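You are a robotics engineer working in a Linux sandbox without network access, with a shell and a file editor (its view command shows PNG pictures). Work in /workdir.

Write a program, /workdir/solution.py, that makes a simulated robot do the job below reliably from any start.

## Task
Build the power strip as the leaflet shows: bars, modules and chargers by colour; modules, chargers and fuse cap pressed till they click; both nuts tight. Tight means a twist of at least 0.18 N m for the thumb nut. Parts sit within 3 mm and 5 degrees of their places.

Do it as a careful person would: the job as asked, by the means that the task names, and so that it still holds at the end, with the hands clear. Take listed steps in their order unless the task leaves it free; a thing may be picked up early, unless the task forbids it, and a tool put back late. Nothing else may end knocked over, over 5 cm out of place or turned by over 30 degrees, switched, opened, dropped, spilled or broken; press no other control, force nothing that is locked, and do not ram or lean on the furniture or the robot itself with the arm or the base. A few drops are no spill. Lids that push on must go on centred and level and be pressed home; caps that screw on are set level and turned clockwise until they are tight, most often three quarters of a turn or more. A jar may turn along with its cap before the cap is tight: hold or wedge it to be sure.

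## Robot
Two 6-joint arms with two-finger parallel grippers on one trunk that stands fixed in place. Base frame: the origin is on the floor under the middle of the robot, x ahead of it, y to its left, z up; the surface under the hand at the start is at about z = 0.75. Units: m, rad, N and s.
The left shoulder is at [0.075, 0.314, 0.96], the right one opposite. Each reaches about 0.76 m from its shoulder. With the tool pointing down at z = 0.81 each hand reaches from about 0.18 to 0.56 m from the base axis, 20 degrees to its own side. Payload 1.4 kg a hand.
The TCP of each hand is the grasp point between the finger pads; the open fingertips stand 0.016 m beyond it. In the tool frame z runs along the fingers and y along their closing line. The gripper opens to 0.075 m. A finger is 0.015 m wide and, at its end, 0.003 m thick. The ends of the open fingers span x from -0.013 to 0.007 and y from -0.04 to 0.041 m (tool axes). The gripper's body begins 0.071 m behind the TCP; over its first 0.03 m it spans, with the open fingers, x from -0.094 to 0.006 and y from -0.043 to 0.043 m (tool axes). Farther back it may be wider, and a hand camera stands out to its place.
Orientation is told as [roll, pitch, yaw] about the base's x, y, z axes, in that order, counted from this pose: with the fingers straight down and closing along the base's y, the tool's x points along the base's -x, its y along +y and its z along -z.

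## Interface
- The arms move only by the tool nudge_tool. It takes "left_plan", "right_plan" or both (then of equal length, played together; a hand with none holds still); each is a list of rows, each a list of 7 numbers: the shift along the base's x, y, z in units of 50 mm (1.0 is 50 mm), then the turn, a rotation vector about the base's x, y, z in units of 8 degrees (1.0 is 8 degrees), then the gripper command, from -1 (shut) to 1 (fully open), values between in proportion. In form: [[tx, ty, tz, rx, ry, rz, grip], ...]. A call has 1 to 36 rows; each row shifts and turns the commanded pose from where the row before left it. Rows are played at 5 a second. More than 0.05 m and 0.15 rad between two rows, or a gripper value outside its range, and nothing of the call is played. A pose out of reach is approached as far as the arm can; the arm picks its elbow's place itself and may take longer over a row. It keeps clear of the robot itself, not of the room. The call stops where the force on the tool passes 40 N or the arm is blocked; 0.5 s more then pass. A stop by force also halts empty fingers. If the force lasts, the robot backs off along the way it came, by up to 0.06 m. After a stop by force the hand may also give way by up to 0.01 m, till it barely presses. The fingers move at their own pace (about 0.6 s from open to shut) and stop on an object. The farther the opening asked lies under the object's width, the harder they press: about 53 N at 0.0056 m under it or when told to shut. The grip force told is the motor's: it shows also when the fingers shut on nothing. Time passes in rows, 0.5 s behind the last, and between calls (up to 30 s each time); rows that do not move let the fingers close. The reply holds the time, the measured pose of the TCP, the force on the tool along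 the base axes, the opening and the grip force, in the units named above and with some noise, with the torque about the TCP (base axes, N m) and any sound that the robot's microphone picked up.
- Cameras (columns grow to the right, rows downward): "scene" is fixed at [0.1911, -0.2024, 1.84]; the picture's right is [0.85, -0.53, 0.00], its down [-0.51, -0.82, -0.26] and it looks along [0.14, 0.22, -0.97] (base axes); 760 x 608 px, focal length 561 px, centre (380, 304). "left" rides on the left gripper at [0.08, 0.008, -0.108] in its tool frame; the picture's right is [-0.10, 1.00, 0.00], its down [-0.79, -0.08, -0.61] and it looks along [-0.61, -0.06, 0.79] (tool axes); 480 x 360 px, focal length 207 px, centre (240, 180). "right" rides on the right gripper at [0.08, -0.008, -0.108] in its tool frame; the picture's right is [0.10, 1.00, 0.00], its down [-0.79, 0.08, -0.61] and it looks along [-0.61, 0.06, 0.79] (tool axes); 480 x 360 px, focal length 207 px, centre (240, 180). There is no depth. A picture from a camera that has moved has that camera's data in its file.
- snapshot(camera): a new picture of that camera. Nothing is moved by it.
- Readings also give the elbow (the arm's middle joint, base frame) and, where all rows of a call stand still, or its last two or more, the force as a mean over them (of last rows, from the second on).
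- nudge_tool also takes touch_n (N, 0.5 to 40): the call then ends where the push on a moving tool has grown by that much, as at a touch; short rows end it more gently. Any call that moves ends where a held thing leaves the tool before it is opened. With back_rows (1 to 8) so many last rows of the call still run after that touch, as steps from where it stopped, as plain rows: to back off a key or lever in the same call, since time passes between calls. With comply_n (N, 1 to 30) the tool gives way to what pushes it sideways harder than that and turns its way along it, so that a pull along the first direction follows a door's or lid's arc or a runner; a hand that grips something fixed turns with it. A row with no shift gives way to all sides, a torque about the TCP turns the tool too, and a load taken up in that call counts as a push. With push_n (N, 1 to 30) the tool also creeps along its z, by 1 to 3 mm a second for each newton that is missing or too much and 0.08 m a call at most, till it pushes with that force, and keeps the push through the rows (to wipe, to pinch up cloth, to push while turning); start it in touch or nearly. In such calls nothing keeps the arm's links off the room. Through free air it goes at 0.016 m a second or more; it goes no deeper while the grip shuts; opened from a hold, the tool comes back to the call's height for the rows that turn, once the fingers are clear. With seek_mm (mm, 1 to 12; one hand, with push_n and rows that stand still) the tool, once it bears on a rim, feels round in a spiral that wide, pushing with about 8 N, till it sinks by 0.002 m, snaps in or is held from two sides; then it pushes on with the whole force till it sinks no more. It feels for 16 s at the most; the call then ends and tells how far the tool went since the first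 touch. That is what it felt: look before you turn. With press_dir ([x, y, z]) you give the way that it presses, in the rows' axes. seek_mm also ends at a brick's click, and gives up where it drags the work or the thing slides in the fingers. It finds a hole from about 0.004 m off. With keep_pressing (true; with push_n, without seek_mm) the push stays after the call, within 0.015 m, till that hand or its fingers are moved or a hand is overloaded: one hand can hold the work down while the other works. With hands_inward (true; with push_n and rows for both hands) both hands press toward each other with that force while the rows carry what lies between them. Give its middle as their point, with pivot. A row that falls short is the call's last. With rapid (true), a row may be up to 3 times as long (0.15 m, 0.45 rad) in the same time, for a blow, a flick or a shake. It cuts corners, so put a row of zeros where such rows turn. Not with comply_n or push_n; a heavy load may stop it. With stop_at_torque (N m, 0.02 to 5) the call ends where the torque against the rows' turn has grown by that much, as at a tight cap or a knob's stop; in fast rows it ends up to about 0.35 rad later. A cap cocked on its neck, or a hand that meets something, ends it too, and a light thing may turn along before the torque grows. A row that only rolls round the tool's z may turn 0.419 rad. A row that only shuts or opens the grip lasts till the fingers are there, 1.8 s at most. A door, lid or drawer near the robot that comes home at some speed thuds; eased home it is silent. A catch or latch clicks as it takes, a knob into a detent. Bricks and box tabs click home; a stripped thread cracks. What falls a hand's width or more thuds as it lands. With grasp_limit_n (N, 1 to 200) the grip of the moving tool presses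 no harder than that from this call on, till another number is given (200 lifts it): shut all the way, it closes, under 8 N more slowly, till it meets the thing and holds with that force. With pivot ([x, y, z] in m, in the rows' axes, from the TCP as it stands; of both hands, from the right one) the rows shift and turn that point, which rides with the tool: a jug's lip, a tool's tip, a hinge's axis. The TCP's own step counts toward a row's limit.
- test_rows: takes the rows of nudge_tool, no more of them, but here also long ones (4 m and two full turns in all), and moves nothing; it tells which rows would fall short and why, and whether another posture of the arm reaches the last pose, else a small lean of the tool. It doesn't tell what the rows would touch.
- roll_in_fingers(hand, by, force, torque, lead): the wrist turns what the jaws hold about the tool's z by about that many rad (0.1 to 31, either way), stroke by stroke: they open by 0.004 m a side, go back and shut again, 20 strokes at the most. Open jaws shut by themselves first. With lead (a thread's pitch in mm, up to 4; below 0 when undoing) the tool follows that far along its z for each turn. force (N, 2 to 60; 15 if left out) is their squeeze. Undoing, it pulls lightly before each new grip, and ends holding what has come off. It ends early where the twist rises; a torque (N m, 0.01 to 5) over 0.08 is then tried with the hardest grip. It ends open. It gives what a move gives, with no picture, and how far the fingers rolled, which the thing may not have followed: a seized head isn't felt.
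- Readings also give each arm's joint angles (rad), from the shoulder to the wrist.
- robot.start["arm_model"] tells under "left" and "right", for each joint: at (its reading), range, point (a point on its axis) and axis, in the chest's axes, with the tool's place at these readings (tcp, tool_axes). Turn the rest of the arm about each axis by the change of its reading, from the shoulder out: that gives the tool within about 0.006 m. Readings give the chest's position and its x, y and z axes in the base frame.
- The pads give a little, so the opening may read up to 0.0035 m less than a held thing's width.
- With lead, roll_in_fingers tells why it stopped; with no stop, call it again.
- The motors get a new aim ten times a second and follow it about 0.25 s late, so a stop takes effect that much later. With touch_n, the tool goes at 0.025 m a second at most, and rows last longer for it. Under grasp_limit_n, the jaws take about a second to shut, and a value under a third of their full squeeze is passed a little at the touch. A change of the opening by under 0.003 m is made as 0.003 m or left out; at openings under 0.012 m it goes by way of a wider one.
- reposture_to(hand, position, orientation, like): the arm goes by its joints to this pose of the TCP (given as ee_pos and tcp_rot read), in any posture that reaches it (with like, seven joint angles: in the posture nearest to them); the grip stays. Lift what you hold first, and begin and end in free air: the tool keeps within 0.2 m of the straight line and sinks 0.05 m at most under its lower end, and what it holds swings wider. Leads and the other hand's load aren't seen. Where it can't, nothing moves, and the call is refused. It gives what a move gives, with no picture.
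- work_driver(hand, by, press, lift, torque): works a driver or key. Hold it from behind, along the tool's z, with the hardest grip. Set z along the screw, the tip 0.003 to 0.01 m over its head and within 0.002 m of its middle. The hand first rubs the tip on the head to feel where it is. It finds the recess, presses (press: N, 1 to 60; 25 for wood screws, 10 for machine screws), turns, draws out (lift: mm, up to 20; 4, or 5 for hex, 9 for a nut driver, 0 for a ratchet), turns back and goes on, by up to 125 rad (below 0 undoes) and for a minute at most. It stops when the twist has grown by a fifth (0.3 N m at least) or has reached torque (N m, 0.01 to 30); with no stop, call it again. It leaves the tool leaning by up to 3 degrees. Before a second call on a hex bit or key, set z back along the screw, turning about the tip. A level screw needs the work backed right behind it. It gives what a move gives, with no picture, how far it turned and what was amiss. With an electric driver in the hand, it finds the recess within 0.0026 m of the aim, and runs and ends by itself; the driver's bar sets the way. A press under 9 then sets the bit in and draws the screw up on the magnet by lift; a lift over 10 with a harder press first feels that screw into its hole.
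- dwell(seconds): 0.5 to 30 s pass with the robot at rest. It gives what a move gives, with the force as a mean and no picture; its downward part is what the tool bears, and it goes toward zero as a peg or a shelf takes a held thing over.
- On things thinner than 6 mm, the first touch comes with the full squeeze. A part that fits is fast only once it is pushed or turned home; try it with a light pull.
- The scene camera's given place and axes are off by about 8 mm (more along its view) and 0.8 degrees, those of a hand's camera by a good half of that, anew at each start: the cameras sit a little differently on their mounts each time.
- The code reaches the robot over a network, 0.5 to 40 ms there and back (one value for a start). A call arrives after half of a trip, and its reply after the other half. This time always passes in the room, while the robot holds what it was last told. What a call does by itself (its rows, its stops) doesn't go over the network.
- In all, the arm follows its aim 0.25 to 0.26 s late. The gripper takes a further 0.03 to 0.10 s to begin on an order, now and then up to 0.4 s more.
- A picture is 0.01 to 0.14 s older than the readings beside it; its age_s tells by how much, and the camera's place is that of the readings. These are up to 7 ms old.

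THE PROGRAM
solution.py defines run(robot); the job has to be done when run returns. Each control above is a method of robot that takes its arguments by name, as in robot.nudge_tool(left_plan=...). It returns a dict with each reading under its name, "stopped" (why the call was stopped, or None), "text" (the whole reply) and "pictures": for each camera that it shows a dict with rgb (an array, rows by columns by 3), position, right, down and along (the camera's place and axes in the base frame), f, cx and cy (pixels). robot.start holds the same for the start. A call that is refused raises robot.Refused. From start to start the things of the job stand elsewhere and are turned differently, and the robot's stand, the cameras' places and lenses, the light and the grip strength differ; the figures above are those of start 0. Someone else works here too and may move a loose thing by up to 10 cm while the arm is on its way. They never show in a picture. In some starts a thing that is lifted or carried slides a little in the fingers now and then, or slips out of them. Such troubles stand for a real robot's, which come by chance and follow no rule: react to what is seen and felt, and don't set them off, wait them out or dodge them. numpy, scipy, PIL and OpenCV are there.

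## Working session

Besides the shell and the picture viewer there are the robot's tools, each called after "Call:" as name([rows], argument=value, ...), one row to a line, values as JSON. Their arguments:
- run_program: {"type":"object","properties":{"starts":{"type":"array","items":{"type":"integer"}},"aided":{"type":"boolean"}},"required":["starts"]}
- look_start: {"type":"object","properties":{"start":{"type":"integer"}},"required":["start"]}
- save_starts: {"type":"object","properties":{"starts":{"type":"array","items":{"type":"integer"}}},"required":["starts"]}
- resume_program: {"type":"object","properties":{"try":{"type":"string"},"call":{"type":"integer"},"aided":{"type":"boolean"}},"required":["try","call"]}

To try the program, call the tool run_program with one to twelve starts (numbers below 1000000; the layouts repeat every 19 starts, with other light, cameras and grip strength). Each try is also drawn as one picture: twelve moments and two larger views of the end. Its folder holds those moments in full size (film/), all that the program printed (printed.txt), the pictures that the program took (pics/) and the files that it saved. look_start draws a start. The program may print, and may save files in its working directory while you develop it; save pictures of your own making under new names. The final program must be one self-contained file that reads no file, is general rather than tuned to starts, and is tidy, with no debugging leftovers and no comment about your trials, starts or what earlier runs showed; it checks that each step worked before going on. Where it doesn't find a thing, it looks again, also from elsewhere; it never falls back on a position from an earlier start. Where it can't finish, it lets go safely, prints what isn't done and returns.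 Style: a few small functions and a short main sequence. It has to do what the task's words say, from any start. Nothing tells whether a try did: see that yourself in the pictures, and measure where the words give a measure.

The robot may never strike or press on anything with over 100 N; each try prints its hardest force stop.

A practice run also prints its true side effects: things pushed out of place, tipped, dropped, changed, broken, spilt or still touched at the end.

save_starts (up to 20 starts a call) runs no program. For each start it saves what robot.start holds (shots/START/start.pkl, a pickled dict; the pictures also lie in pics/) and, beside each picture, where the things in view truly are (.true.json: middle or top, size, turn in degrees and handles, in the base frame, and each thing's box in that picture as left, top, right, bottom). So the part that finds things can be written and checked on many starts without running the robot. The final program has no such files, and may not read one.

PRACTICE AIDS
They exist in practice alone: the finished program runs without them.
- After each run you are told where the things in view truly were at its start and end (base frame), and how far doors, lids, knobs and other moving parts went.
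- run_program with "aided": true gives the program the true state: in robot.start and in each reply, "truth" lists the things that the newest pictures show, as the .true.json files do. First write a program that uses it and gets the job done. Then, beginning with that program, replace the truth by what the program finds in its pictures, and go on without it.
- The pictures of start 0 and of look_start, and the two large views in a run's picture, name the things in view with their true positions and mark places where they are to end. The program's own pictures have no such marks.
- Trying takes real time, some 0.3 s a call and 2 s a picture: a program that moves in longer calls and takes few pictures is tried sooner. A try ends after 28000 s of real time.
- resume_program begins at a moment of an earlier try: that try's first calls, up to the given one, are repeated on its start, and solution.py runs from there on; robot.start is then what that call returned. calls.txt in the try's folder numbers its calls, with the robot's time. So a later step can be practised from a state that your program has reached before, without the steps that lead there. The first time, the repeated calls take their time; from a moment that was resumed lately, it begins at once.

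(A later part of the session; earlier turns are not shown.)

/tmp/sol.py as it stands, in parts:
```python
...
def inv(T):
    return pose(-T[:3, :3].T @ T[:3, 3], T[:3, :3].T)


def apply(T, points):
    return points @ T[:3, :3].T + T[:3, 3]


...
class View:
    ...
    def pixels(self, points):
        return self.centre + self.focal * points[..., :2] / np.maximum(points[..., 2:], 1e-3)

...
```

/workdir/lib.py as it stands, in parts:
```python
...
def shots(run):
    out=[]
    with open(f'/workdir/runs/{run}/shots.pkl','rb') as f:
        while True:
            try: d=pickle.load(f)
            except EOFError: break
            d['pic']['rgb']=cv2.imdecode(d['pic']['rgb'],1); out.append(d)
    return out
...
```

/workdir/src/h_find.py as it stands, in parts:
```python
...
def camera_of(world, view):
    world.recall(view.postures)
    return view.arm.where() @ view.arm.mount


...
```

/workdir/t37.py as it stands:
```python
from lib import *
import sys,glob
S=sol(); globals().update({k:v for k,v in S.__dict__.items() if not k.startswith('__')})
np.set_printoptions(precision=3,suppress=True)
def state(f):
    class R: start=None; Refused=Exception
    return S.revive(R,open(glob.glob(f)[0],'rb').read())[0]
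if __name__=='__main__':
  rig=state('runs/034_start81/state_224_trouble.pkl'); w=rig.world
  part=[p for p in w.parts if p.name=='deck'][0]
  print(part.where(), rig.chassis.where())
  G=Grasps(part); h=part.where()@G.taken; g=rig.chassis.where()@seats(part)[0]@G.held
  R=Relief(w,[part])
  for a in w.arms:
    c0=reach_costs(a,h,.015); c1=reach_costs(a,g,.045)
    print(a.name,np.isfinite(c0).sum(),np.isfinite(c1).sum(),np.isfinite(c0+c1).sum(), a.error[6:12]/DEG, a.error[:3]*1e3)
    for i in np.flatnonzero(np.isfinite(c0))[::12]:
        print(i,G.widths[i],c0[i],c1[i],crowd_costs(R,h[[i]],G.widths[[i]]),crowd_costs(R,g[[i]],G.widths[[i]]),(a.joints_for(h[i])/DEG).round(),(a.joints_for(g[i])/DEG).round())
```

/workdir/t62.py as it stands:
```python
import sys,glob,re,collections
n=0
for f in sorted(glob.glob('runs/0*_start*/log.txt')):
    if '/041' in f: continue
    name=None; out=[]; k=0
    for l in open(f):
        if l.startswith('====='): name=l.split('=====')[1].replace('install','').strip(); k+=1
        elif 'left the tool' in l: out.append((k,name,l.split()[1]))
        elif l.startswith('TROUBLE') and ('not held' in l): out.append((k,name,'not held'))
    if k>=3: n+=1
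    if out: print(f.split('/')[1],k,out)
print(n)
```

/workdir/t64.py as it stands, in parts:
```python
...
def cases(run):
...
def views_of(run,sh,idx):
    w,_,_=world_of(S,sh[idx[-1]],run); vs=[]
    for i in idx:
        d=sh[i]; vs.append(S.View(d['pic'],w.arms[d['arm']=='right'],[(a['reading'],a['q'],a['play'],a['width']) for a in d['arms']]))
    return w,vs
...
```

```bash
cd /workdir && sed -n 261,460p src/k_skills.py; cat src/y_job.py src/z_final.py src/z_main.py src/dbg.py exp/m_drop.py
```

```text
        "charger": (61.4, 16, 13, CLICK)}


def seats(part, end=0):
    """The poses on the chassis at which a part is in its place."""
    colour = "black" if part.kind in ("fuse", "cap") else part.name.split()[0]
    x, y = (0, BARS[colour]) if part.kind == "bar" else (BAYS.get(colour, end * STUD), 0)
    yaws = range(0, 360, {"deck": 360, "nut": 15, "fuse": 15, "cap": 15}.get(part.kind, 180))
    rolls = (0, 180) if part.kind == "bar" else (0,)
    return [shifted(x, y, FITS[part.kind][0]) @ turned(Z, yaw) @ turned(X, roll) for yaw in yaws for roll in rolls]


def offset(rig, part, seat):
    return gap(inv(rig.chassis.where()) @ part.where(), seat)


def holding_at(rig, part, seat, step):
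    """The tool pose that holds a part this step away from its seat."""
    return rig.chassis.where() @ moved(seat, np.array(step)) @ inv(part.local)


def post_watcher(rig, arm, part, seat):
    """Brings the free hand's camera to where it sees a part go into its seat from the side."""
    place, worker = (rig.chassis.where() @ seat)[:3, 3], apply(holding_at(rig, part, seat, Z * 0), BULK_POINTS)
    y = arm.side * max(place[1] * arm.side + (0.22 if part.long else 0.17), (worker[:, 1] * arm.side).max() + 0.125, -0.02)
    arm.opening = 0.02
    posts = np.array([hand_pose([place[0] + 0.03 - pitch * 2 * MM, y, 0.89], -10 * arm.side, pitch) for pitch in (5, 15, 25, 35)])
    travel(rig, arm, posts[reach_costs(arm, posts).argmin()])
    return arm


def watch_strip(rig, eyes, part):
    """Measures a part over the strip, and makes sure that the strip is where it was, or finds where it has been moved."""
    before = rig.world.saved()
    for spread in (0, 10, 30, 60):
        rig.world.loosen(rig.chassis, doubt((spread, spread, 0), (0, 0, spread / 10)))
        if all(rig.chassis in look(rig, eye, part, rig.chassis) for eye in eyes[::-1]):
            return
        rig.world.restore(before)
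    if not any(rig.chassis in look(rig, eye, rig.chassis) for eye in eyes):
        raise Trouble("the chassis is not where it was")


def height_over(rig, part, seat):
    """How far a part's higher end is over its seat."""
    step = offset(rig, part, seat)
    return step[2] + abs(step[4]) * 0.135 * part.long


def astray(rig, part, seat):
    """How far a part's farther end is beside its seat."""
    step = np.abs(offset(rig, part, seat))
    return step[1] + step[5] * 0.135 * part.long


def press_home(rig, arm, eyes, seat, pushes):
    """Pushes the held part down ever harder. Tells whether it snapped in or, if it is not meant to, got all the way down."""
    rig.line(arm, holding_at(rig, arm.held, seat, Z * 0), 0.005, press=1, learn=0)
    note("  off", offset(rig, arm.held, seat))  #D
    for push in pushes:
        if rig.follow(arm, [arm.q], rest=3, press=push, learn=0) or "snap" in rig.heard:
            break
    for ease in (3, 0.5)[push < 10:]:
        rig.follow(arm, [arm.q], press=ease, learn=0)
    rig.world.loosen(rig.chassis, doubt((1, 1, 0), (0, 0, 0.3)))
    for eye in eyes * (pushes is not CLICK):
        look(rig, eye, arm.held, rig.chassis)
    note("PRESSED", "snap" in rig.heard, push, offset(rig, arm.held, seat))  #D
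    return "snap" in rig.heard if pushes is CLICK else height_over(rig, arm.held, seat) < 4 * MM


def shake(rig, arm, start):
    """Rubs a part that is caught on the studs to and fro, in ever new directions, while it presses lightly."""
    angles = start + np.arange(7) * 154 * DEG
    rig.follow(arm, [arm.q + arm.strain(4 * np.r_[np.cos(a), np.sin(a), 0, 0, 0, 0]) for a in angles] + [arm.q], press=2, learn=0)
    rig.world.loosen(rig.chassis, doubt((1, 1, 0), (0, 0, 0.3)))


def search_step(rig, part, misses):
    """Where to try after so many misses: along a spiral that is as wide as the part's place is uncertain."""
    slopes = rig.world.relative(part, rig.chassis)[1][:2]
    stride = np.linalg.cholesky(slopes @ rig.world.cov @ slopes.T / 6 + np.eye(2) * (0.35 * MM) ** 2)
    return stride @ [np.cos(2.4 * misses), np.sin(2.4 * misses)] * np.sqrt(max(misses - 1, 0) * (1 + len(part.failed)))


def work_in(rig, arm, eyes, seat):
    """Lowers the held part into its seat; where it lands on a rim, it is lifted and tried at a new spot."""
    part, misses, stalls, last = arm.held, 0, 0, np.inf
    _, rim, depth, pushes = FITS[part.kind]
    hosts = [p for p in rig.kit if p.kind == "module" and p.fitted and abs(p.seat[0, 3] - seat[0, 3]) < part.shape.high[0]]
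    seat = moved(seat, sum([offset(rig, host, host.seat)[:3] / len(hosts) for host in hosts], Z * 0) * [1, 1, 0])
    while misses < 14:
        felt = height_over(rig, part, seat)
        for eye in eyes:
            look(rig, eye, part, rig.chassis, *hosts)
        height = height_over(rig, part, seat)
        stalls = 0 if max(felt, height) < last - MM else stalls + 1
        inside = height < depth * MM or "snap" in rig.heard
        if inside and press_home(rig, arm, eyes, seat, pushes):
            return
        blocked = bool(inside or stalls > 1 or stalls and arm.force[2] > 1.8)
        misses, depth = misses + blocked, height / MM - 1 if inside else depth + 0.3 * blocked
        if blocked and part.kind == "bar" and height > 15 * MM:
            seat = moved(seat, X * 2.5 * MM * np.sign(offset(rig, part, seat)[4]))
        rise = 5 * MM if blocked else -max((4 + 3 * stalls) * MM, 0.6 * (height - rim * MM))
        aside = search_step(rig, part, misses)
        if blocked and part.kind == "plate" and height < 13 * MM and misses % 4:
            shake(rig, arm, misses)
        else:
            rig.follow(arm, arm.joints_for([holding_at(rig, part, seat, [*aside, height + rise * share]) for share in (0.5, 1)]),
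                       learn=0.5 if height + rise > (rim + 2) * MM else np.array([0.4, 0.4, 0, 0, 0, 0.4]) * (not stalls))
        last = np.inf if blocked else height
        note("  off", round(height * 1e3, 1), offset(rig, part, seat), aside * 1e3, blocked, arm.force)  #D
    raise Trouble("it does not go in")


def sits(rig, eyes, part, seat):
    """Tells whether a part that has been let go shows in its seat."""
    if part.kind == "fuse":
        rig.world.put(part, rig.chassis, seat, doubt(1, 2))
    seen = any([part in look(rig, eye, part) for eye in eyes])
    note("PLACED", part.name, seen, offset(rig, part, seat)); told(part); told(rig.chassis)  #D
    return seen and np.hypot(astray(rig, part, seat), 0.75 * offset(rig, part, seat)[2]) < (2.4 if part.kind == "bar" else 3.3) * MM


def fit(rig, arm, part, seat):
    """Puts the held part into its seat, lets go, and checks that it has stayed there."""
    inject(rig, arm, part, holding_at(rig, part, seat, Z * (FITS[part.kind][1] + 25) * MM))  #D
    travel(rig, arm, holding_at(rig, part, seat, Z * (FITS[part.kind][1] + 25) * MM))
    eyes, rig.heard = [arm, post_watcher(rig, rig.other(arm), part, seat)], ""
    keep("over " + part.name, rig)  #D
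    watch_strip(rig, eyes, part)
    if part.kind == "bar":
        part.shape, part.measured_in = SHADED_BAR, None
    work_in(rig, arm, eyes, seat)
    if part.kind == "bar" and astray(rig, part, seat) > 2 * MM:
        raise Trouble("it has missed its clips")
    part.fitted = FITS[part.kind][3] is CLICK
    rig.world.attach(part, rig.chassis, doubt(1.5, 2))
    let_go(rig, arm, part)
    if not (sits(rig, eyes, part, seat) or part.fitted):
        raise Trouble("it does not sit in its place")
    rig.world.expect(part, seat, doubt((1, 1, 1), (0.3, 0.3, 30)) if part.kind in ("nut", "fuse", "cap") else doubt((1, 0.8, 0.3), (0.3, 0.3, 1)))
    part.fitted = True


def twist_home(rig, arm):
    """Twists ever harder; tells whether what is held withstands the twist of a tight nut."""
    for twist in np.arange(0.5, 1.5, 0.1):
        rig.follow(arm, [arm.q], rest=2, press=2, twist=twist, learn=0)
        if arm.torque[2] > TIGHT:
            return True
    return False


def tighten(rig, nut):
    """Screws a nut down by quarter turns till it is tight."""
    stroke = np.array([turned(Z, -angle) for angle in np.arange(0, 106, 7.5)])
    grasps = np.array([shifted(z=8) @ turned(Z, yaw) @ turned(Y, -pitch) @ DOWN @ inv(PAD)
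                       for yaw in np.arange(22.5, 360, 45) for pitch in range(-10, 41, 5)])
    costs = np.array([reach_costs(arm, nut.where() @ stroke[:, None] @ grasps, 0.01).clip(0, 99).mean(0) for arm in rig.arms])
    arm, grasp = rig.arms[costs.min(1).argmin()], grasps[costs.min(0).argmin()]
    approach(rig, arm, nut, grasp, 26.4 * MM)
    joints, opening = arm.joints_for(nut.where() @ stroke[:13] @ grasp), arm.opening
    rig.world.put(nut, rig.chassis, raised(nut.seat, -5.5 * MM), doubt((0.5, 0.5, 2), (0.3, 0.3, 15)))
    for _ in range(50):
        rig.grip(arm, 0)
        nut.strokes += 1
        if rig.follow(arm, joints[1:], press=2, learn=0, stop_at_torque=0.15) and twist_home(rig, arm):
            rig.follow(arm, [arm.q], learn=0)
            note("TIGHT", _, arm.torque[2])  #D
            if nut.strokes < 12:
                raise Trouble("it jams on its thread")
            return let_go(rig, arm, nut)
        rig.grip(arm, opening)
        rig.follow(arm, joints[size(joints - arm.q).argmin()::-1], learn=0.3)
    nut.fitted = False
    raise Trouble("it does not get tight")


def fetch(rig, part, places):
    """Takes a part up so that it can be brought to one of its places, if need be by way of spots from where it can be taken better."""
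    part.seat, part.fitted = None, False
    for _ in range(4):
        grasps = offer(rig, part) if part.kind == "bar" and part.tipped() else Grasps(part)
        stops = free_stops(rig, part)
        arm, grasp, index = cheapest_way(rig.world, part, grasps, [rig.chassis.where() @ seat for seat in places], stops)
        pick(rig, arm, part, *grasp)
        if index < len(places):
            return places[index]
        set_down(rig, arm, stops[index - len(places)])
    raise Trouble("it cannot be taken the right way round")


# ---------------------------------------------------------------- the job

ATTEMPTS = 6


def leaflet_steps(rig):
    """Each part with its places, in the leaflet's order; parts of one kind go from left to right."""
    leftward, steps = np.sign(rig.chassis.where()[1, 0]), []
    for kind in FITS:
        parts = sorted([part for part in rig.kit if part.kind == kind], key=lambda part: -part.where()[1, 3] * (kind != "bar"))
        ends = (leftward, -leftward) if kind in ("block", "nut") else repeat(0)
        steps += sorted(zip(parts, map(seats, parts, ends)), key=lambda step: -leftward * step[1][0][0, 3])
    return steps


def install(rig, part, places):
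    """Does what is still to be done for one part: find it, fetch it, fit it and, if it is a nut, tighten it."""
    try:
        if part not in rig.world.parts:
            find_again(rig, part)
        if not (part.fitted and size(offset(rig, part, part.seat)[:2]) < 5 * MM):
            if part.parent not in rig.arms:
                part.seat = fetch(rig, part, places)
            fit(rig, part.parent, part, part.seat)
        if part.kind == "nut":
            tighten(rig, part)
    except Trouble:
        part.failed.append(part.taken)
        raise


def attempt(rig, name, step, *details):
    """Tries a step till it has worked, and tells whether it did."""
    for _ in range(ATTEMPTS):
        try:
            free_hands(rig)
            step(rig, *details)
            return True
        except Trouble as trouble:
            print(f"{name}: {trouble}")
            note("TROUBLE", name, trouble); keep("trouble", rig)  #D
    return False


def withdraw(rig):
    free_hands(rig, for_good=True)
    for arm in sorted(rig.arms, key=lambda arm: -arm.where()[2, 3]):
        park(rig, arm)


def run(robot):
    rig = Rig(robot)
    if attempt(rig, "survey", take_stock):
        steps = leaflet_steps(rig)
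        while steps and attempt(rig, steps[0][0].name, install, *steps[0]):
            steps.pop(0)
        print("Not done: " + ", ".join(part.name for part, _ in steps) if steps else "The power strip is built.")
    else:
        print("Not done: the whole power strip.")
    if not attempt(rig, "hands", withdraw):
        print("Not done: the hands are not clear.")
def run(robot):
    robot = Spy(robot)
    try:
        if _STATE: rig, = revive(robot, _STATE)
        else:
            rig = Rig(robot); assert attempt(rig, 'survey', take_stock); rig.steps = leaflet_steps(rig); keep('stock', rig); note('MISSING', [p.name for p in rig.kit if p not in rig.world.parts])
        while rig.steps:
            part, places = rig.steps[0]
            note('===== install', part.name)
            if not attempt(rig, part.name, install, part, places): break
            rig.steps.pop(0); keep(part.name, rig)
        attempt(rig, 'hands', withdraw)
        print('left', len(rig.steps), rig.steps[:1] and rig.steps[0][0].name)
    except Exception as e:
        import traceback; note(traceback.format_exc()); print('EXC', repr(e)[:200])
import pickle, copy
_LOG = []
_TW = []
_SHOTS = []
np.set_printoptions(precision=1, suppress=True, linewidth=200)
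def note(*a):
    if not _LOG: _LOG.append(open('log.txt', 'w'))
    a = [(x / doubt(1, 1)) if isinstance(x, np.ndarray) and x.shape == (6,) else round(float(x), 4) if isinstance(x, (float, np.floating)) else x for x in a]
    print(*a, file=_LOG[0], flush=True)
_CALLS = [0]
_TRUTH = {}
class Spy:
    def __init__(s, r): s.r = r; s.start = r.start; s.Refused = r.Refused
    def __getattr__(s, n):
        def f(**k):
            _CALLS[0] += 1
            r = getattr(s.r, n)(**k)
            if 'truth' in r: _TRUTH['t'] = r['truth']
            return r
        return f
def played(arm, rows, options, reply):
    extra = [l for l in reply['text'].split('\n') if not l.startswith(('left_', 'right_', 'chest', 'clock', 'left joints', 'right joints'))]
    note('#%d' % _CALLS[0], reply['clock'], arm.name[0], len(rows), options or '', 'at', arm.where()[:3, 3] * 1e3, 'lag', gap(arm.aim, arm.reading)[:3] * 1e3, 'F', arm.force, 'w', arm.width * 1e3, *(['felt', gap(arm.felt_aim(), arm.aim)] if size(gap(arm.felt_aim(), arm.aim)[:3]) > 0.009 else []), *extra)
def shot(rig, arm, picture):
    w = rig.world
    _SHOTS.append(dict(call=_CALLS[0], arm=arm.name, pic={**picture, 'rgb': cv2.imencode('.png', picture['rgb'])[1]}, truth=_TRUTH.get('t'), cov=w.cov.astype(np.float64),
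        arms=[{k: copy.copy(v) if k != 'held' else (w.parts.index(v) if v else None) for k, v in a.__dict__.items()} for a in w.arms],
        parts=[dict(name=p.name, local=p.local.copy(), slot=p.slot, parent=None if p.parent is None else (w.arms + w.parts).index(p.parent)) for p in w.parts]))
    note('#%d' % _CALLS[0], 'shot', len(_SHOTS) - 1, arm.name)
    with open('shots.pkl', 'ab') as f: pickle.dump(_SHOTS[-1], f)
    _SHOTS[-1] = None


import io, base64
class _P(pickle.Pickler):
    def persistent_id(s, o):
        if isinstance(o, type) and globals().get(o.__name__) is o and o.__module__ == World.__module__: return ('g', o.__name__)
        if o is SHADED_BAR: return ('g', 'SHADED_BAR')
        if isinstance(o, Shape): return ('s', [k for k, v in SHAPES.items() if v is o][0])
        if isinstance(o, Spy): return ('r', 0)
def keep(name, *state):
    with open('state_%d_%s.pkl' % (_CALLS[0], name.replace(' ', '_')), 'wb') as f: _P(f).dump((_CALLS[0], state))
    import resource; note('KEEP', _CALLS[0], name, 'RSS', resource.getrusage(resource.RUSAGE_SELF).ru_maxrss // 1024, 'cpu', round(time.process_time()))
def revive(robot, data):
    class U(pickle.Unpickler):
        def persistent_load(s, p): return globals()[p[1]] if p[0] == 'g' else SHAPES[p[1]] if p[0] == 's' else robot
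    _CALLS[0], state = U(io.BytesIO(data)).load()
    return state
_NM = {'strip chassis': 'chassis', 'module deck': 'deck', 'fuse module': 'black module', 'lamp module': 'grey module', 'usb module': 'green module', 'cartridge fuse': 'fuse'}
def _nm(n): return _NM.get(n, n.replace(' bus', '').replace(' socket', '').replace(' test', ''))
def told(part):
    c = apply(part.where(), (part.shape.low + part.shape.high) / 2)
    m = sorted([t for t in _TRUTH.get('t') or [] if _nm(t['name']) == part.name], key=lambda t: size(c - t['centre']))
    note('  TRUE', part.name, 'est', c * 1e3, round(heading(part.where()[:3, 0]), 1), 'true', {k: v for k, v in m[0].items() if k not in ('name', 'box')} if m else None)

_DROP = {}
def inject(rig, arm, part, T):
    rng = _DROP.get('rng')
    if not rng or part.kind not in _DROP['kinds'] or part.failed or rng.random() > _DROP['p']: return
    park(rig, rig.other(arm)); joints = route(rig.world, arm, T)
    k = max(2, int(len(joints) * rng.uniform(0.15, 1.05)))
    aims = [arm.aim]
    for q in joints[:k + 2]: aims += lerp(aims[-1], moved(forward(arm.side, q), arm.trim), 0.049, 0.149)
    steps = [gap(b, a) for a, b in zip(aims, aims[1:])]
    if len(steps) > 30: rig.send(arm, steps[:-30][:36]); steps = steps[-30:]
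    rows = [[*map(float, s / doubt(50, 8)), -1.0 if i < len(steps) - 3 else float(min(2 * (arm.held_width + 0.006) / OPEN - 1, 1))] for i, s in enumerate(steps)]
    rig.world.read(rig.robot.nudge_tool(**{arm.name + '_plan': rows})); arm.aim = aims[-1]
    rig.grip(arm, 0)
    note('DROP', part.name, k, len(joints), part.where()[:3, 3] * 1e3, 'on chassis', (inv(rig.chassis.where()) @ part.where())[:3, 3] * 1e3, arm.width)
    rig.robot.snapshot(camera='scene'); told(part); rig.view(arm); told(part)
    raise Trouble('dropped')
def run(robot):
    robot = Spy(robot)
    try:
        if _STATE: rig, = revive(robot, _STATE)
        else:
            rig = Rig(robot); assert attempt(rig, 'survey', take_stock); rig.steps = leaflet_steps(rig); keep('stock', rig); note('MISSING', [p.name for p in rig.kit if p not in rig.world.parts])
        rng = np.random.default_rng(int(robot.start['pictures']['scene']['rgb'].sum()))
        short = rig.chassis.where()[1, 3] > 0.1
        _DROP.update(rng=rng, p=0.8 if short else 0.6, kinds=('bar', 'deck') if short else ('module', 'block', 'plate', 'nut', 'fuse', 'cap', 'charger'))
        if short: rig.steps = rig.steps[:4]
        while rig.steps:
            part, places = rig.steps[0]
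            note('===== install', part.name)
            if not attempt(rig, part.name, install, part, places):
                print('FAILED', part.name); note('FAILED', part.name); attempt(rig, 'hands', withdraw); _DROP['f'] = _DROP.get('f', 0) + 1
                if _DROP['f'] > 2: break
            rig.steps.pop(0); keep(part.name, rig)
        attempt(rig, 'hands', withdraw)
        print('left', len(rig.steps), rig.steps[:1] and rig.steps[0][0].name)
    except Exception as e:
        import traceback; note(traceback.format_exc()); print('EXC', repr(e)[:200])
```

```bash
cd /workdir && export OMP_NUM_THREADS=1 && timeout 200 python3 t62.py 2>&1 | tail -40; cat t64.py; cat t59.py; cat ed.py
```

```text
018_start39 2 [(2, 'green bar', '211.1')]
018_start40 7 [(7, 'white module', '383.9')]
018_start45 2 [(2, 'green bar', '190.8')]
020_start39 2 [(2, 'green bar', '186.2'), (2, 'green bar', '265.4')]
032_start64 2 [(2, 'carry green bar', '195.0'), (2, 'carry green bar', '245.6'), (2, 'carry green bar', '261.8')]
034_start83 2 [(2, 'green bar', '193.7'), (2, 'green bar', '228.0'), (2, 'green bar', '265.3'), (2, 'green bar', '298.6'), (2, 'green bar', '334.3'), (2, 'green bar', '369.2')]
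034_start86 2 [(2, 'green bar', '183.2')]
036_start102 2 [(2, 'green bar', '198.8'), (2, 'green bar', '237.8'), (2, 'green bar', '279.5'), (2, 'green bar', '316.1'), (2, 'green bar', '353.4'), (2, 'green bar', '392.8')]
036_start98 16 [(12, 'end block', '845.3'), (16, 'fuse', 'not held')]
036_start99 20 [(3, 'blue bar', '258.5'), (19, 'red charger', '1980.0')]
038_start116 20 [(8, 'red module', '473.6')]
039_start136 20 [(2, 'green bar', '197.4')]
039_start140 1 [(1, 'brown bar', '156.9')]
042_start199 20 [(4, 'deck', '284.9'), (18, 'white charger', 'not held')]
52
# stage-1 data from 041: tumbled() started at the true place + noise
from t37 import *
import re,time,ast
S.note=lambda *a:None
def cases(run):
  for d in sorted(glob.glob('runs/'+run+'*')):
    for t in open(d+'/log.txt').read().split('===== install ')[1:]:
        L=t.split('\n'); k=[i for i,l in enumerate(L) if l.startswith('DROP')]
        if not k: continue
        tr=[ast.literal_eval(l.split(' true ')[1]) for l in L[k[0]:] if 'TRUE '+L[0] in l and not l.endswith('None')]
        j=[i for i,l in enumerate(L) if l.startswith('KEEP') and 'trouble' in l and i>k[0]][0]
        idx=[]
        for l in L[j:]:
            if ' shot ' in l: idx.append(int(l.split()[2]))
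            if l.startswith(('discover','guess','way')): break
        yield d[5:],L[0],int(L[j].split()[1]),idx,tr
def views_of(run,sh,idx):
    w,_,_=world_of(S,sh[idx[-1]],run); vs=[]
    for i in idx:
        d=sh[i]; vs.append(S.View(d['pic'],w.arms[d['arm']=='right'],[(a['reading'],a['q'],a['play'],a['width']) for a in d['arms']]))
    return w,vs
def true_of(sh,idx,name,near):
    for i in idx[::-1]:
        m=sorted([t for t in sh[i]['truth'] or [] if S._nm(t['name'])==name],key=lambda t:size(np.array(t['centre'])-near))
        if m: return m[0]
if __name__=='__main__':
  last=None
  for run,name,call,idx,tr in cases(sys.argv[1]):
    if SHAPES[name].high[0]>0.06 or len(idx)<4 or not tr: continue
    if run!=last: sh=shots(run); last=run
    w,vs=views_of(run,sh,idx[:4]); part=w.add(name); t=true_of(sh,idx[:4],name,tr[0]['centre']) or tr[0]
    c=np.array(t['centre']); w.put(part,None,pose(c),doubt(1,1)); vs=best_views(w,vs,part)[:3]; w.forget(part)
    t0=time.time(); T=tumbled(w,vs,part,c+[.004,-.004,0]); t1=time.time()-t0
    w.put(part,None,T,doubt(1.5,3)); a=agreement(w,vs,part,3); T=part.where()
    print(run[-3:],name,call,'err',((apply(T,(part.shape.low+part.shape.high)/2)-c)*1e3).round(),'tilt',round(np.arccos(T[2,2])/DEG),'true',t['tilt'],'yaw',round(heading(T[:3,0])),t['yaw'],'agree',round(a,2),round(t1),flush=True)
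import glob,re,sys
for d in sorted(glob.glob('runs/'+sys.argv[1]+'*')):
    T=open(d+'/log.txt').read().split('===== install ')[1:]
    for t in T:
        L=t.split('\n'); k=[i for i,l in enumerate(L) if l.startswith('DROP') or 'left the tool' in l]
        if not k: continue
        tr=[re.sub(r"'|centre|: ","",l.split(' true ')[1]) for l in L[k[0]:] if 'TRUE '+L[0] in l and not l.endswith('None')]
        st=[l.split()[1] for l in L if l.startswith('KEEP') and 'trouble' in l]
        print(d[-3:],'FAIL' if 'FAILED' in t else 'ok%d '%len(st),L[0],tr[:1],st[:2])
def sub(f,a,b,n=1):
    f='/workdir/src/'+[x for x in __import__('os').listdir('/workdir/src') if x.startswith(f)][0]
    s=open(f).read(); assert a in s,(f,a); open(f,'w').write(s.replace(a,b) if n==0 else s.replace(a,b,n))
def between(f,a,z,b):
    f='/workdir/src/'+[x for x in __import__('os').listdir('/workdir/src') if x.startswith(f)][0]
    s=open(f).read(); i=s.index(a); j=s.index(z,i) if z else len(s); open(f,'w').write(s[:i]+b+s[j:])
```

```bash
cd /workdir && for r in 036_start98 036_start99 038_start116 042_start199 018_start40; do echo "== $r"; grep -n -B3 -A0 "left the tool" runs/$r/log.txt | cut -c1-230; done; python3 t59.py 041
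```

```text
== 036_start98
2178-  TRUE end block est [ 321.8 -413.6  789.9] 28.3 true {'centre': [0.325, -0.413, 0.789], 'size': [0.034, 0.056, 0.02], 'yaw': -152.0, 'tilt': 0, 'foot_top_z': [0.779, 0.8]}
2179-in hand [-0.7  0.2 -1.4 -0.4 -0.3 -0.1] 0.0554
2180-route right 19 0.0331 0.0181
2181:#632 845.3 r 21  at [ 388.9 -354.7  852.2] lag [-1.7 -0.2  0.2] F [ 0.1 -0.  -0.1] w 0.0 stopped in row 7 (right hand): the held thing left the tool; the commanded pose is now the measured one
== 036_start99
725-  TRUE blue bar est [466.6 305.7 789.6] 92.3 true {'centre': [0.463, 0.31, 0.789], 'size': [0.289, 0.003, 0.018], 'yaw': -87.0, 'tilt': 0, 'foot_top_z': [0.78, 0.798]}
726-in hand [ 0.1 -0.1 -2.   0.1  0.4  0.1] 0.0025
727-route left 12 0.0215 0.0253
728:#164 258.5 l 16  at [442.6 196.2 831.2] lag [ 4.  -0.8 -0.1] F [-0.5  0.1  0.2] w 0.0 stopped in row 8 (left hand): the held thing left the tool; the commanded pose is now the measured one
--
3929-  TRUE red charger est [ 375.3 -110.2  787.9] -117.2 true None
3930-in hand [ 1.2 -0.3  0.4 -0.6  0.6 -0.6] 0.0429
3931-route left 39 0.0663 0.0184
3932:#1274 1980.0 l 44  at [411.5 -73.  879.8] lag [ 1.1  0.6 -1.1] F [-0.2 -0.   0.3] w 0.0 stopped in row 5 (left hand): the held thing left the tool; the commanded pose is now the measured one
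== 038_start116
1412-  TRUE red module est [399.7 227.4 792.3] 92.9 true {'centre': [0.401, 0.227, 0.792], 'size': [0.044, 0.044, 0.028], 'yaw': -87.0, 'tilt': 0, 'foot_top_z': [0.778, 0.806]}
1413-in hand [-0.9 -0.2 -0.1  0.3 -0.4 -0.1] 0.0394
1414-route left 27 0.0375 0.018
1415:#396 473.6 l 30  at [422.5 177.7 835.4] lag [ 2.2 -1.   0.7] F [-0.2  0.1 -0.1] w 0.0 stopped in row 6 (left hand): the held thing left the tool; the commanded pose is now the measured one
== 042_start199
950-  TRUE deck est [ 619.  -192.7  787.4] -90.9 true None
951-in hand [ 2.6  0.   0.9 -0.2  0.2 -0. ] 0.0039
952-route right 13 0.0229 0.0301
953:#219 284.9 r 17  at [553.6 -68.  837.9] lag [0.2 0.1 0.4] F [ 0.1  0.2 -0.1] w 0.0 stopped in row 8 (right hand): the held thing left the tool; the commanded pose is now the measured one
== 018_start40
1087-  TRUE white module est [228.2 369.3 794.8] 21.8 true {'centre': [0.229, 0.366, 0.794], 'size': [0.044, 0.044, 0.028], 'yaw': 22.0, 'tilt': 0, 'foot_top_z': [0.779, 0.808]}
1088-in hand [ 0.  -0.  -0.  -0.2 -0.1 -0.2] 0.0394
1089-route left 37 0.0226 0.0183
1090:#290 383.9 l 40  at [294.8 348.  823.6] lag [0. 0. 0.] F [-2.1 -0.4  0.4] w 0.0 stopped in row 7 (left hand): the held thing left the tool; the commanded pose is now the measured one
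152 FAIL green bar ['{[0.423, 0.182, 0.769], size[0.289, 0.003, 0.018], yaw146.0, tilt95, foot_top_z[0.75, 0.788]}'] ['112', '133']
153 ok1  green bar ['{[0.678, 0.164, 0.765], size[0.289, 0.003, 0.018], yaw-87.0, tilt11, foot_top_z[0.75, 0.78]}'] ['120']
153 ok1  grey module ['{[0.527, 0.12, 0.826], size[0.044, 0.044, 0.031], yaw110.0, tilt26, foot_top_z[0.8, 0.852]}'] ['331']
153 FAIL white module ['{[0.455, 0.187, 0.771], size[0.044, 0.044, 0.028], yaw171.0, tilt96, foot_top_z[0.748, 0.795]}'] ['396', '406']
153 FAIL red module ['{[0.683, 0.051, 0.769], size[0.044, 0.044, 0.028], yaw0.0, tilt163, foot_top_z[0.749, 0.789]}'] ['453', '492']
153 ok1  blue module ['{[0.538, -0.053, 0.797], size[0.044, 0.044, 0.028], yaw-87.0, tilt0, foot_top_z[0.783, 0.811]}'] ['639']
153 ok1  end block ['{[0.403, 0.22, 0.76], size[0.034, 0.056, 0.02], yaw-40.0, tilt180, foot_top_z[0.75, 0.77]}'] ['795']
153 ok1  end block ['{[0.596, -0.281, 0.761], size[0.034, 0.056, 0.02], yaw-119.0, tilt2, foot_top_z[0.75, 0.772]}'] ['861']
153 ok1  face plate ['{[0.445, -0.026, 0.764], size[0.38, 0.058, 0.004], yaw-85.0, tilt0, foot_top_z[0.762, 0.766]}'] ['954']
153 ok3  fuse ['{[0.55, 0.3, 0.779], size[0.006, 0.006, 0.032], yaw-87.0, tilt0, foot_top_z[0.763, 0.795]}'] ['1406', '1416']
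153 ok1  fuse cap ['{[0.647, 0.21, 0.764], size[0.021, 0.021, 0.024], yaw-171.0, tilt0, foot_top_z[0.752, 0.776]}'] ['1502']
153 FAIL white charger ['{[0.643, -0.414, 0.761], size[0.022, 0.033, 0.06], yaw-12.0, tilt90, foot_top_z[0.75, 0.772]}'] ['1567', '1821']
154 FAIL black module ['{[0.388, 0.084, 0.807], size[0.044, 0.044, 0.032], yaw-52.0, tilt82, foot_top_z[0.783, 0.831]}'] ['266', '289']
154 FAIL grey module ['{[0.469, 0.144, 0.767], size[0.044, 0.044, 0.031], yaw-95.0, tilt180, foot_top_z[0.752, 0.783]}'] ['354', '394']
154 ok3  red module ['{[0.581, 0.046, 0.764], size[0.044, 0.044, 0.028], yaw14.0, tilt0, foot_top_z[0.75, 0.778]}'] ['607', '621']
154 FAIL blue module ['{[0.496, -0.052, 0.764], size[0.044, 0.044, 0.028], yaw81.0, tilt180, foot_top_z[0.75, 0.778]}'] ['700', '712']
156 FAIL green bar ['{[0.484, 0.215, 0.753], size[0.289, 0.003, 0.018], yaw-88.0, tilt90, foot_top_z[0.752, 0.755]}'] ['116', '126']
156 FAIL blue bar ['{[0.435, 0.16, 0.751], size[0.289, 0.003, 0.018], yaw-88.0, tilt90, foot_top_z[0.75, 0.753]}'] ['174', '184']
160 FAIL black module ['{[0.498, 0.055, 0.767], size[0.044, 0.044, 0.032], yaw-73.0, tilt167, foot_top_z[0.746, 0.789]}'] ['270', '299']
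160 ok1  grey module ['{[0.396, 0.135, 0.765], size[0.044, 0.044, 0.031], yaw-82.0, tilt0, foot_top_z[0.75, 0.781]}'] ['370']
160 FAIL blue module ['{[0.268, -0.036, 0.771], size[0.044, 0.044, 0.028], yaw-106.0, tilt24, foot_top_z[0.75, 0.793]}'] ['507', '546']
160 FAIL green module ['{[0.371, -0.109, 0.774], size[0.044, 0.044, 0.028], yaw176.0, tilt131, foot_top_z[0.748, 0.8]}'] ['681', '718']
162 ok1  brown bar ['{[0.535, 0.232, 0.776], size[0.289, 0.003, 0.018], yaw-144.0, tilt6, foot_top_z[0.755, 0.797]}'] ['64']
162 FAIL green bar ['{[0.635, 0.223, 0.762], size[0.289, 0.003, 0.018], yaw-98.0, tilt91, foot_top_z[0.752, 0.772]}'] ['141', '162']
162 ok1  blue bar ['{[0.52, 0.158, 0.767], size[0.289, 0.003, 0.018], yaw-87.0, tilt0, foot_top_z[0.758, 0.776]}'] ['210']
164 FAIL white module ['{[0.356, 0.483, 0.764], size[0.044, 0.044, 0.028], yaw83.0, tilt0, foot_top_z[0.75, 0.778]}'] ['395', '418']
164 ok1  green module ['{[0.451, 0.029, 0.764], size[0.044, 0.044, 0.028], yaw-45.0, tilt0, foot_top_z[0.75, 0.778]}'] ['580']
164 ok1  end block ['{[0.401, -0.159, 0.821], size[0.034, 0.056, 0.02], yaw80.0, tilt0, foot_top_z[0.811, 0.831]}'] ['643']
164 ok1  end block ['{[0.419, -0.46, 0.76], size[0.034, 0.056, 0.02], yaw139.0, tilt0, foot_top_z[0.75, 0.77]}'] ['714']
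164 ok1  face plate ['{[0.29, -0.043, 0.764], size[0.38, 0.058, 0.004], yaw-97.0, tilt180, foot_top_z[0.762, 0.766]}'] ['780']
164 ok2  thumb nut ['{[0.499, 0.003, 0.763], size[0.029, 0.029, 0.017], yaw144.0, tilt90, foot_top_z[0.744, 0.782]}'] ['877', '891']
164 FAIL fuse ['{[0.415, 0.193, 0.753], size[0.006, 0.006, 0.032], yaw-160.0, tilt90, foot_top_z[0.749, 0.757]}'] ['1224', '1241']
164 FAIL fuse cap ['{[0.447, 0.149, 0.763], size[0.021, 0.021, 0.024], yaw-158.0, tilt172, foot_top_z[0.75, 0.777]}'] ['1290', '1479']
165 ok1  black module ['{[0.321, 0.334, 0.766], size[0.044, 0.044, 0.032], yaw-101.0, tilt0, foot_top_z[0.75, 0.782]}'] ['278']
165 FAIL white module ['{[0.436, 0.278, 0.771], size[0.044, 0.044, 0.028], yaw-3.0, tilt96, foot_top_z[0.748, 0.795]}'] ['394', '404']
165 ok1  red module ['{[0.458, 0.109, 0.766], size[0.044, 0.044, 0.028], yaw5.0, tilt0, foot_top_z[0.752, 0.78]}'] ['491']
165 ok1  green module ['{[0.247, 0.227, 0.764], size[0.044, 0.044, 0.028], yaw137.0, tilt0, foot_top_z[0.75, 0.778]}'] ['589']
165 FAIL end block ['{[0.445, -0.297, 0.767], size[0.034, 0.056, 0.02], yaw-108.0, tilt90, foot_top_z[0.75, 0.784]}'] ['757', '767']
165 ok1  end block ['{[0.445, -0.297, 0.767], size[0.034, 0.056, 0.02], yaw-108.0, tilt90, foot_top_z[0.75, 0.784]}'] ['814']
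165 FAIL face plate ['{[0.316, -0.021, 0.759], size[0.38, 0.058, 0.004], yaw-88.0, tilt14, foot_top_z[0.75, 0.768]}'] ['882', '893']
171 ok1  brown bar ['{[0.504, 0.229, 0.771], size[0.289, 0.003, 0.018], yaw-130.0, tilt90, foot_top_z[0.77, 0.773]}'] ['63']
171 ok1  blue bar ['{[0.42, 0.155, 0.767], size[0.289, 0.003, 0.018], yaw-87.0, tilt0, foot_top_z[0.758, 0.776]}'] ['238']
171 ok2  deck ['{[0.44, 0.085, 0.769], size[0.38, 0.056, 0.009], yaw-87.0, tilt34, foot_top_z[0.75, 0.789]}'] ['315', '354']
178 FAIL red module ['{[0.441, 0.144, 0.765], size[0.044, 0.044, 0.028], yaw-118.0, tilt177, foot_top_z[0.75, 0.781]}'] ['373', '388']
178 FAIL white module ['{[0.385, 0.268, 0.772], size[0.044, 0.044, 0.028], yaw-61.0, tilt101, foot_top_z[0.748, 0.797]}'] ['477', '487']
178 FAIL grey module ['{[0.418, 0.201, 0.769], size[0.044, 0.044, 0.031], yaw151.0, tilt166, foot_top_z[0.749, 0.789]}'] ['535', '573']
```

```bash
cd /workdir && cat st; ./st 041_start164 'DROP fuse ' 150 'see |route|miss| lag | shot ' 170 | head -70
```

```text
#!/bin/bash
# st RUN 'start regex' nlines [exclude] [width]
sed -n "/$2/,\$p" /workdir/runs/$1*/log.txt | grep -v -E "${4:-^see|shot|miss|route|KEEP}" | head -${3:-40} | sed -E "s/'size': \[[^]]*\], //; s/, 'foot_top_z': \[[^]]*\]//; s/'centre': //; s/ +/ /g; s/\[ /[/g; s/'grasp_limit_n'/G/; s/; the commanded pose is now the measured one//" | cut -c1-${5:-200}
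DROP fuse 8 15 [402. 173.3 838.3] on chassis [-194.4 29.2 88.4] 0.0
 TRUE fuse est [402.1 173.2 854.3] 73.4 true {[0.415, 0.193, 0.753], 'yaw': -160.0, 'tilt': 90}
 TRUE fuse est [402.1 173.2 854.3] 73.4 true {[0.415, 0.193, 0.753], 'yaw': -160.0, 'tilt': 90}
TROUBLE fuse dropped
KEEP 1224 trouble RSS 451 cpu 302
discover fuse [0.53, 0.5, 0.5, 0.43, 0.41]
discover fuse [0.52, 0.52, 0.51, 0.51, 0.51]
guess fuse [402. 173.3 758. ] [0. 0. 1.] -0.014
guess fuse [402. 173.3 758. ] [0. 0. 1.] 0.2412
guess fuse [402. 173.3 758. ] [0. 0. 1.] -0.094
guess fuse [417.5 305. 753. ] [0. 0. 1.] 0.5736
guess fuse [422.5 95. 753. ] [0. 0. 1.] 0.0
guess fuse [345. 187.5 753. ] [0. 0. 1.] 0.3355
guess fuse [425. 45. 753.] [0. 0. 1.] 0.0
guess fuse [415. 177.5 753. ] [0. 0. 1.] 0.6221
guess fuse [367.5 182.5 753.1] [-1. 0. 0.] 0.3717
guess fuse [335.8 178.3 753.1] [-1. 0. 0.] 0.4989
guess fuse [425. 182.5 753.1] [-1. 0. 0.] 0.5437
guess fuse [412.8 212.1 753.1] [-1. 0. 0.] 0.581
guess fuse [455. 130. 753.1] [-1. 0. 0.] 0.311
guess fuse [457.8 98.1 753.1] [-1. 0. 0.] 0.3784
guess fuse [480. 87.5 753.1] [-1. 0. 0.] 0.4637
guess fuse [457.4 64.9 753.1] [-1. 0. 0.] 0.4699
guess fuse [412.5 212.5 753.1] [-1. 0. 0.] 0.5528
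guess fuse [422.1 182. 753.1] [-1. 0. 0.] 0.5473
way fuse 3.05 [(0, 399, 10)] 24 3
 TRUE fuse est [418.3 195.6 768.3] 92.1 true {[0.415, 0.193, 0.753], 'yaw': -160.0, 'tilt': 90}
TROUBLE fuse the fingers did not close on it
KEEP 1241 trouble RSS 451 cpu 307
way fuse 3.0039 [(0, 259, 12)] 24 2
TROUBLE fuse it is not where it was
KEEP 1247 trouble RSS 451 cpu 308
discover fuse [0.66, 0.58, 0.5, 0.45, 0.44]
discover fuse [0.53, 0.51, 0.51, 0.51, 0.5]
guess fuse [415.4 188.8 750. ] [0. -0. 1.] 0.5103
guess fuse [415.4 188.8 750. ] [0. -0. 1.] 0.6024
guess fuse [415.4 188.8 750. ] [0. -0. 1.] 0.4964
guess fuse [417.5 175. 753. ] [0. 0. 1.] 0.1615
guess fuse [405. 220. 753.] [0. 0. 1.] 0.4599
guess fuse [395. 182.5 753.1] [-1. 0. 0.] 0.5049
guess fuse [427. 182.5 753.1] [-1. 0. 0.] 0.5271
guess fuse [427.5 182.5 753.1] [-1. 0. 0.] 0.5315
guess fuse [395.6 185.3 753.1] [-1. 0. 0.] 0.4999
guess fuse [345. 175. 753.1] [-1. 0. 0.] 0.3575
guess fuse [346.4 207. 753.1] [-1. 0. 0.] 0.395
guess fuse [345. 207.5 753.1] [-1. 0. 0.] 0.3022
guess fuse [347.8 175.6 753.1] [-1. 0. 0.] 0.2877
guess fuse [457.5 97.5 753.1] [-1. 0. 0.] 0.4944
guess fuse [460.3 65.6 753.1] [-1. 0. 0.] 0.4385
TROUBLE fuse no hand can bring it to its place
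KEEP 1255 trouble RSS 451 cpu 311
discover fuse holder [0.53, 0.5, 0.48, 0.48, 0.44]
guess fuse holder [402.5 307.5 750. ] [0. 0. 1.] 0.8331
guess fuse holder [380. 195. 750.] [0. 0. 1.] 0.1924
guess fuse holder [360. 195. 750.] [0. 0. 1.] 0.2443
guess fuse holder [482.5 82.5 750. ] [0. 0. 1.] 0.432
guess fuse holder [517.5 85. 750. ] [0. 0. 1.] 0.4715
way fuse 3.0512 [(0, 189, 14)] 24 2
TROUBLE fuse it is not where it was
KEEP 1265 trouble RSS 451 cpu 312
discover fuse [0.6, 0.53, 0.5, 0.49, 0.44]
discover fuse [0.53, 0.51, 0.5, 0.49, 0.49]
guess fuse [401.8 311. 753. ] [-0. -0. 1.] 0.6396
guess fuse [401.8 311. 753. ] [-0. -0. 1.] 0.6265
guess fuse [401.8 311. 753. ] [-0. -0. 1.] 0.2393
guess fuse [412.5 330. 753. ] [0. 0. 1.] 0.1642
guess fuse [410. 220. 753.] [0. 0. 1.] 0.4681
guess fuse [455. 425. 753.] [0. 0. 1.] 0.0
guess fuse [417.5 192.5 753. ] [0. 0. 1.] 0.3434
guess fuse [462.5 435. 753.1] [-1. 0. 0.] 0.5086
```

```bash
cd /workdir && export OMP_NUM_THREADS=1 && cat > t65.py <<'E'
from t64 import *
for run,name,call,idx,tr in cases('041_start164'):
    if name!='fuse': continue
    sh=shots(run); w,vs=views_of(run,sh,idx[:4]); c=np.array(tr[0]['centre']); ims=[]
    for i,v in zip(idx,vs):
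        px=v.pixels(apply(inv(camera_of(w,v)),c)); im=np.asarray(sh[i]['pic']['rgb'])
        ims.append(cv2.resize(cv2.getRectSubPix(im,(80,80),tuple(map(float,px))),None,fx=4,fy=4,interpolation=cv2.INTER_CUBIC))
    cv2.imwrite('v/a.png',np.hstack(ims)[...,::-1]); print(idx)
E
python3 t65.py
```

```text
[478, 479, 480, 481]
```

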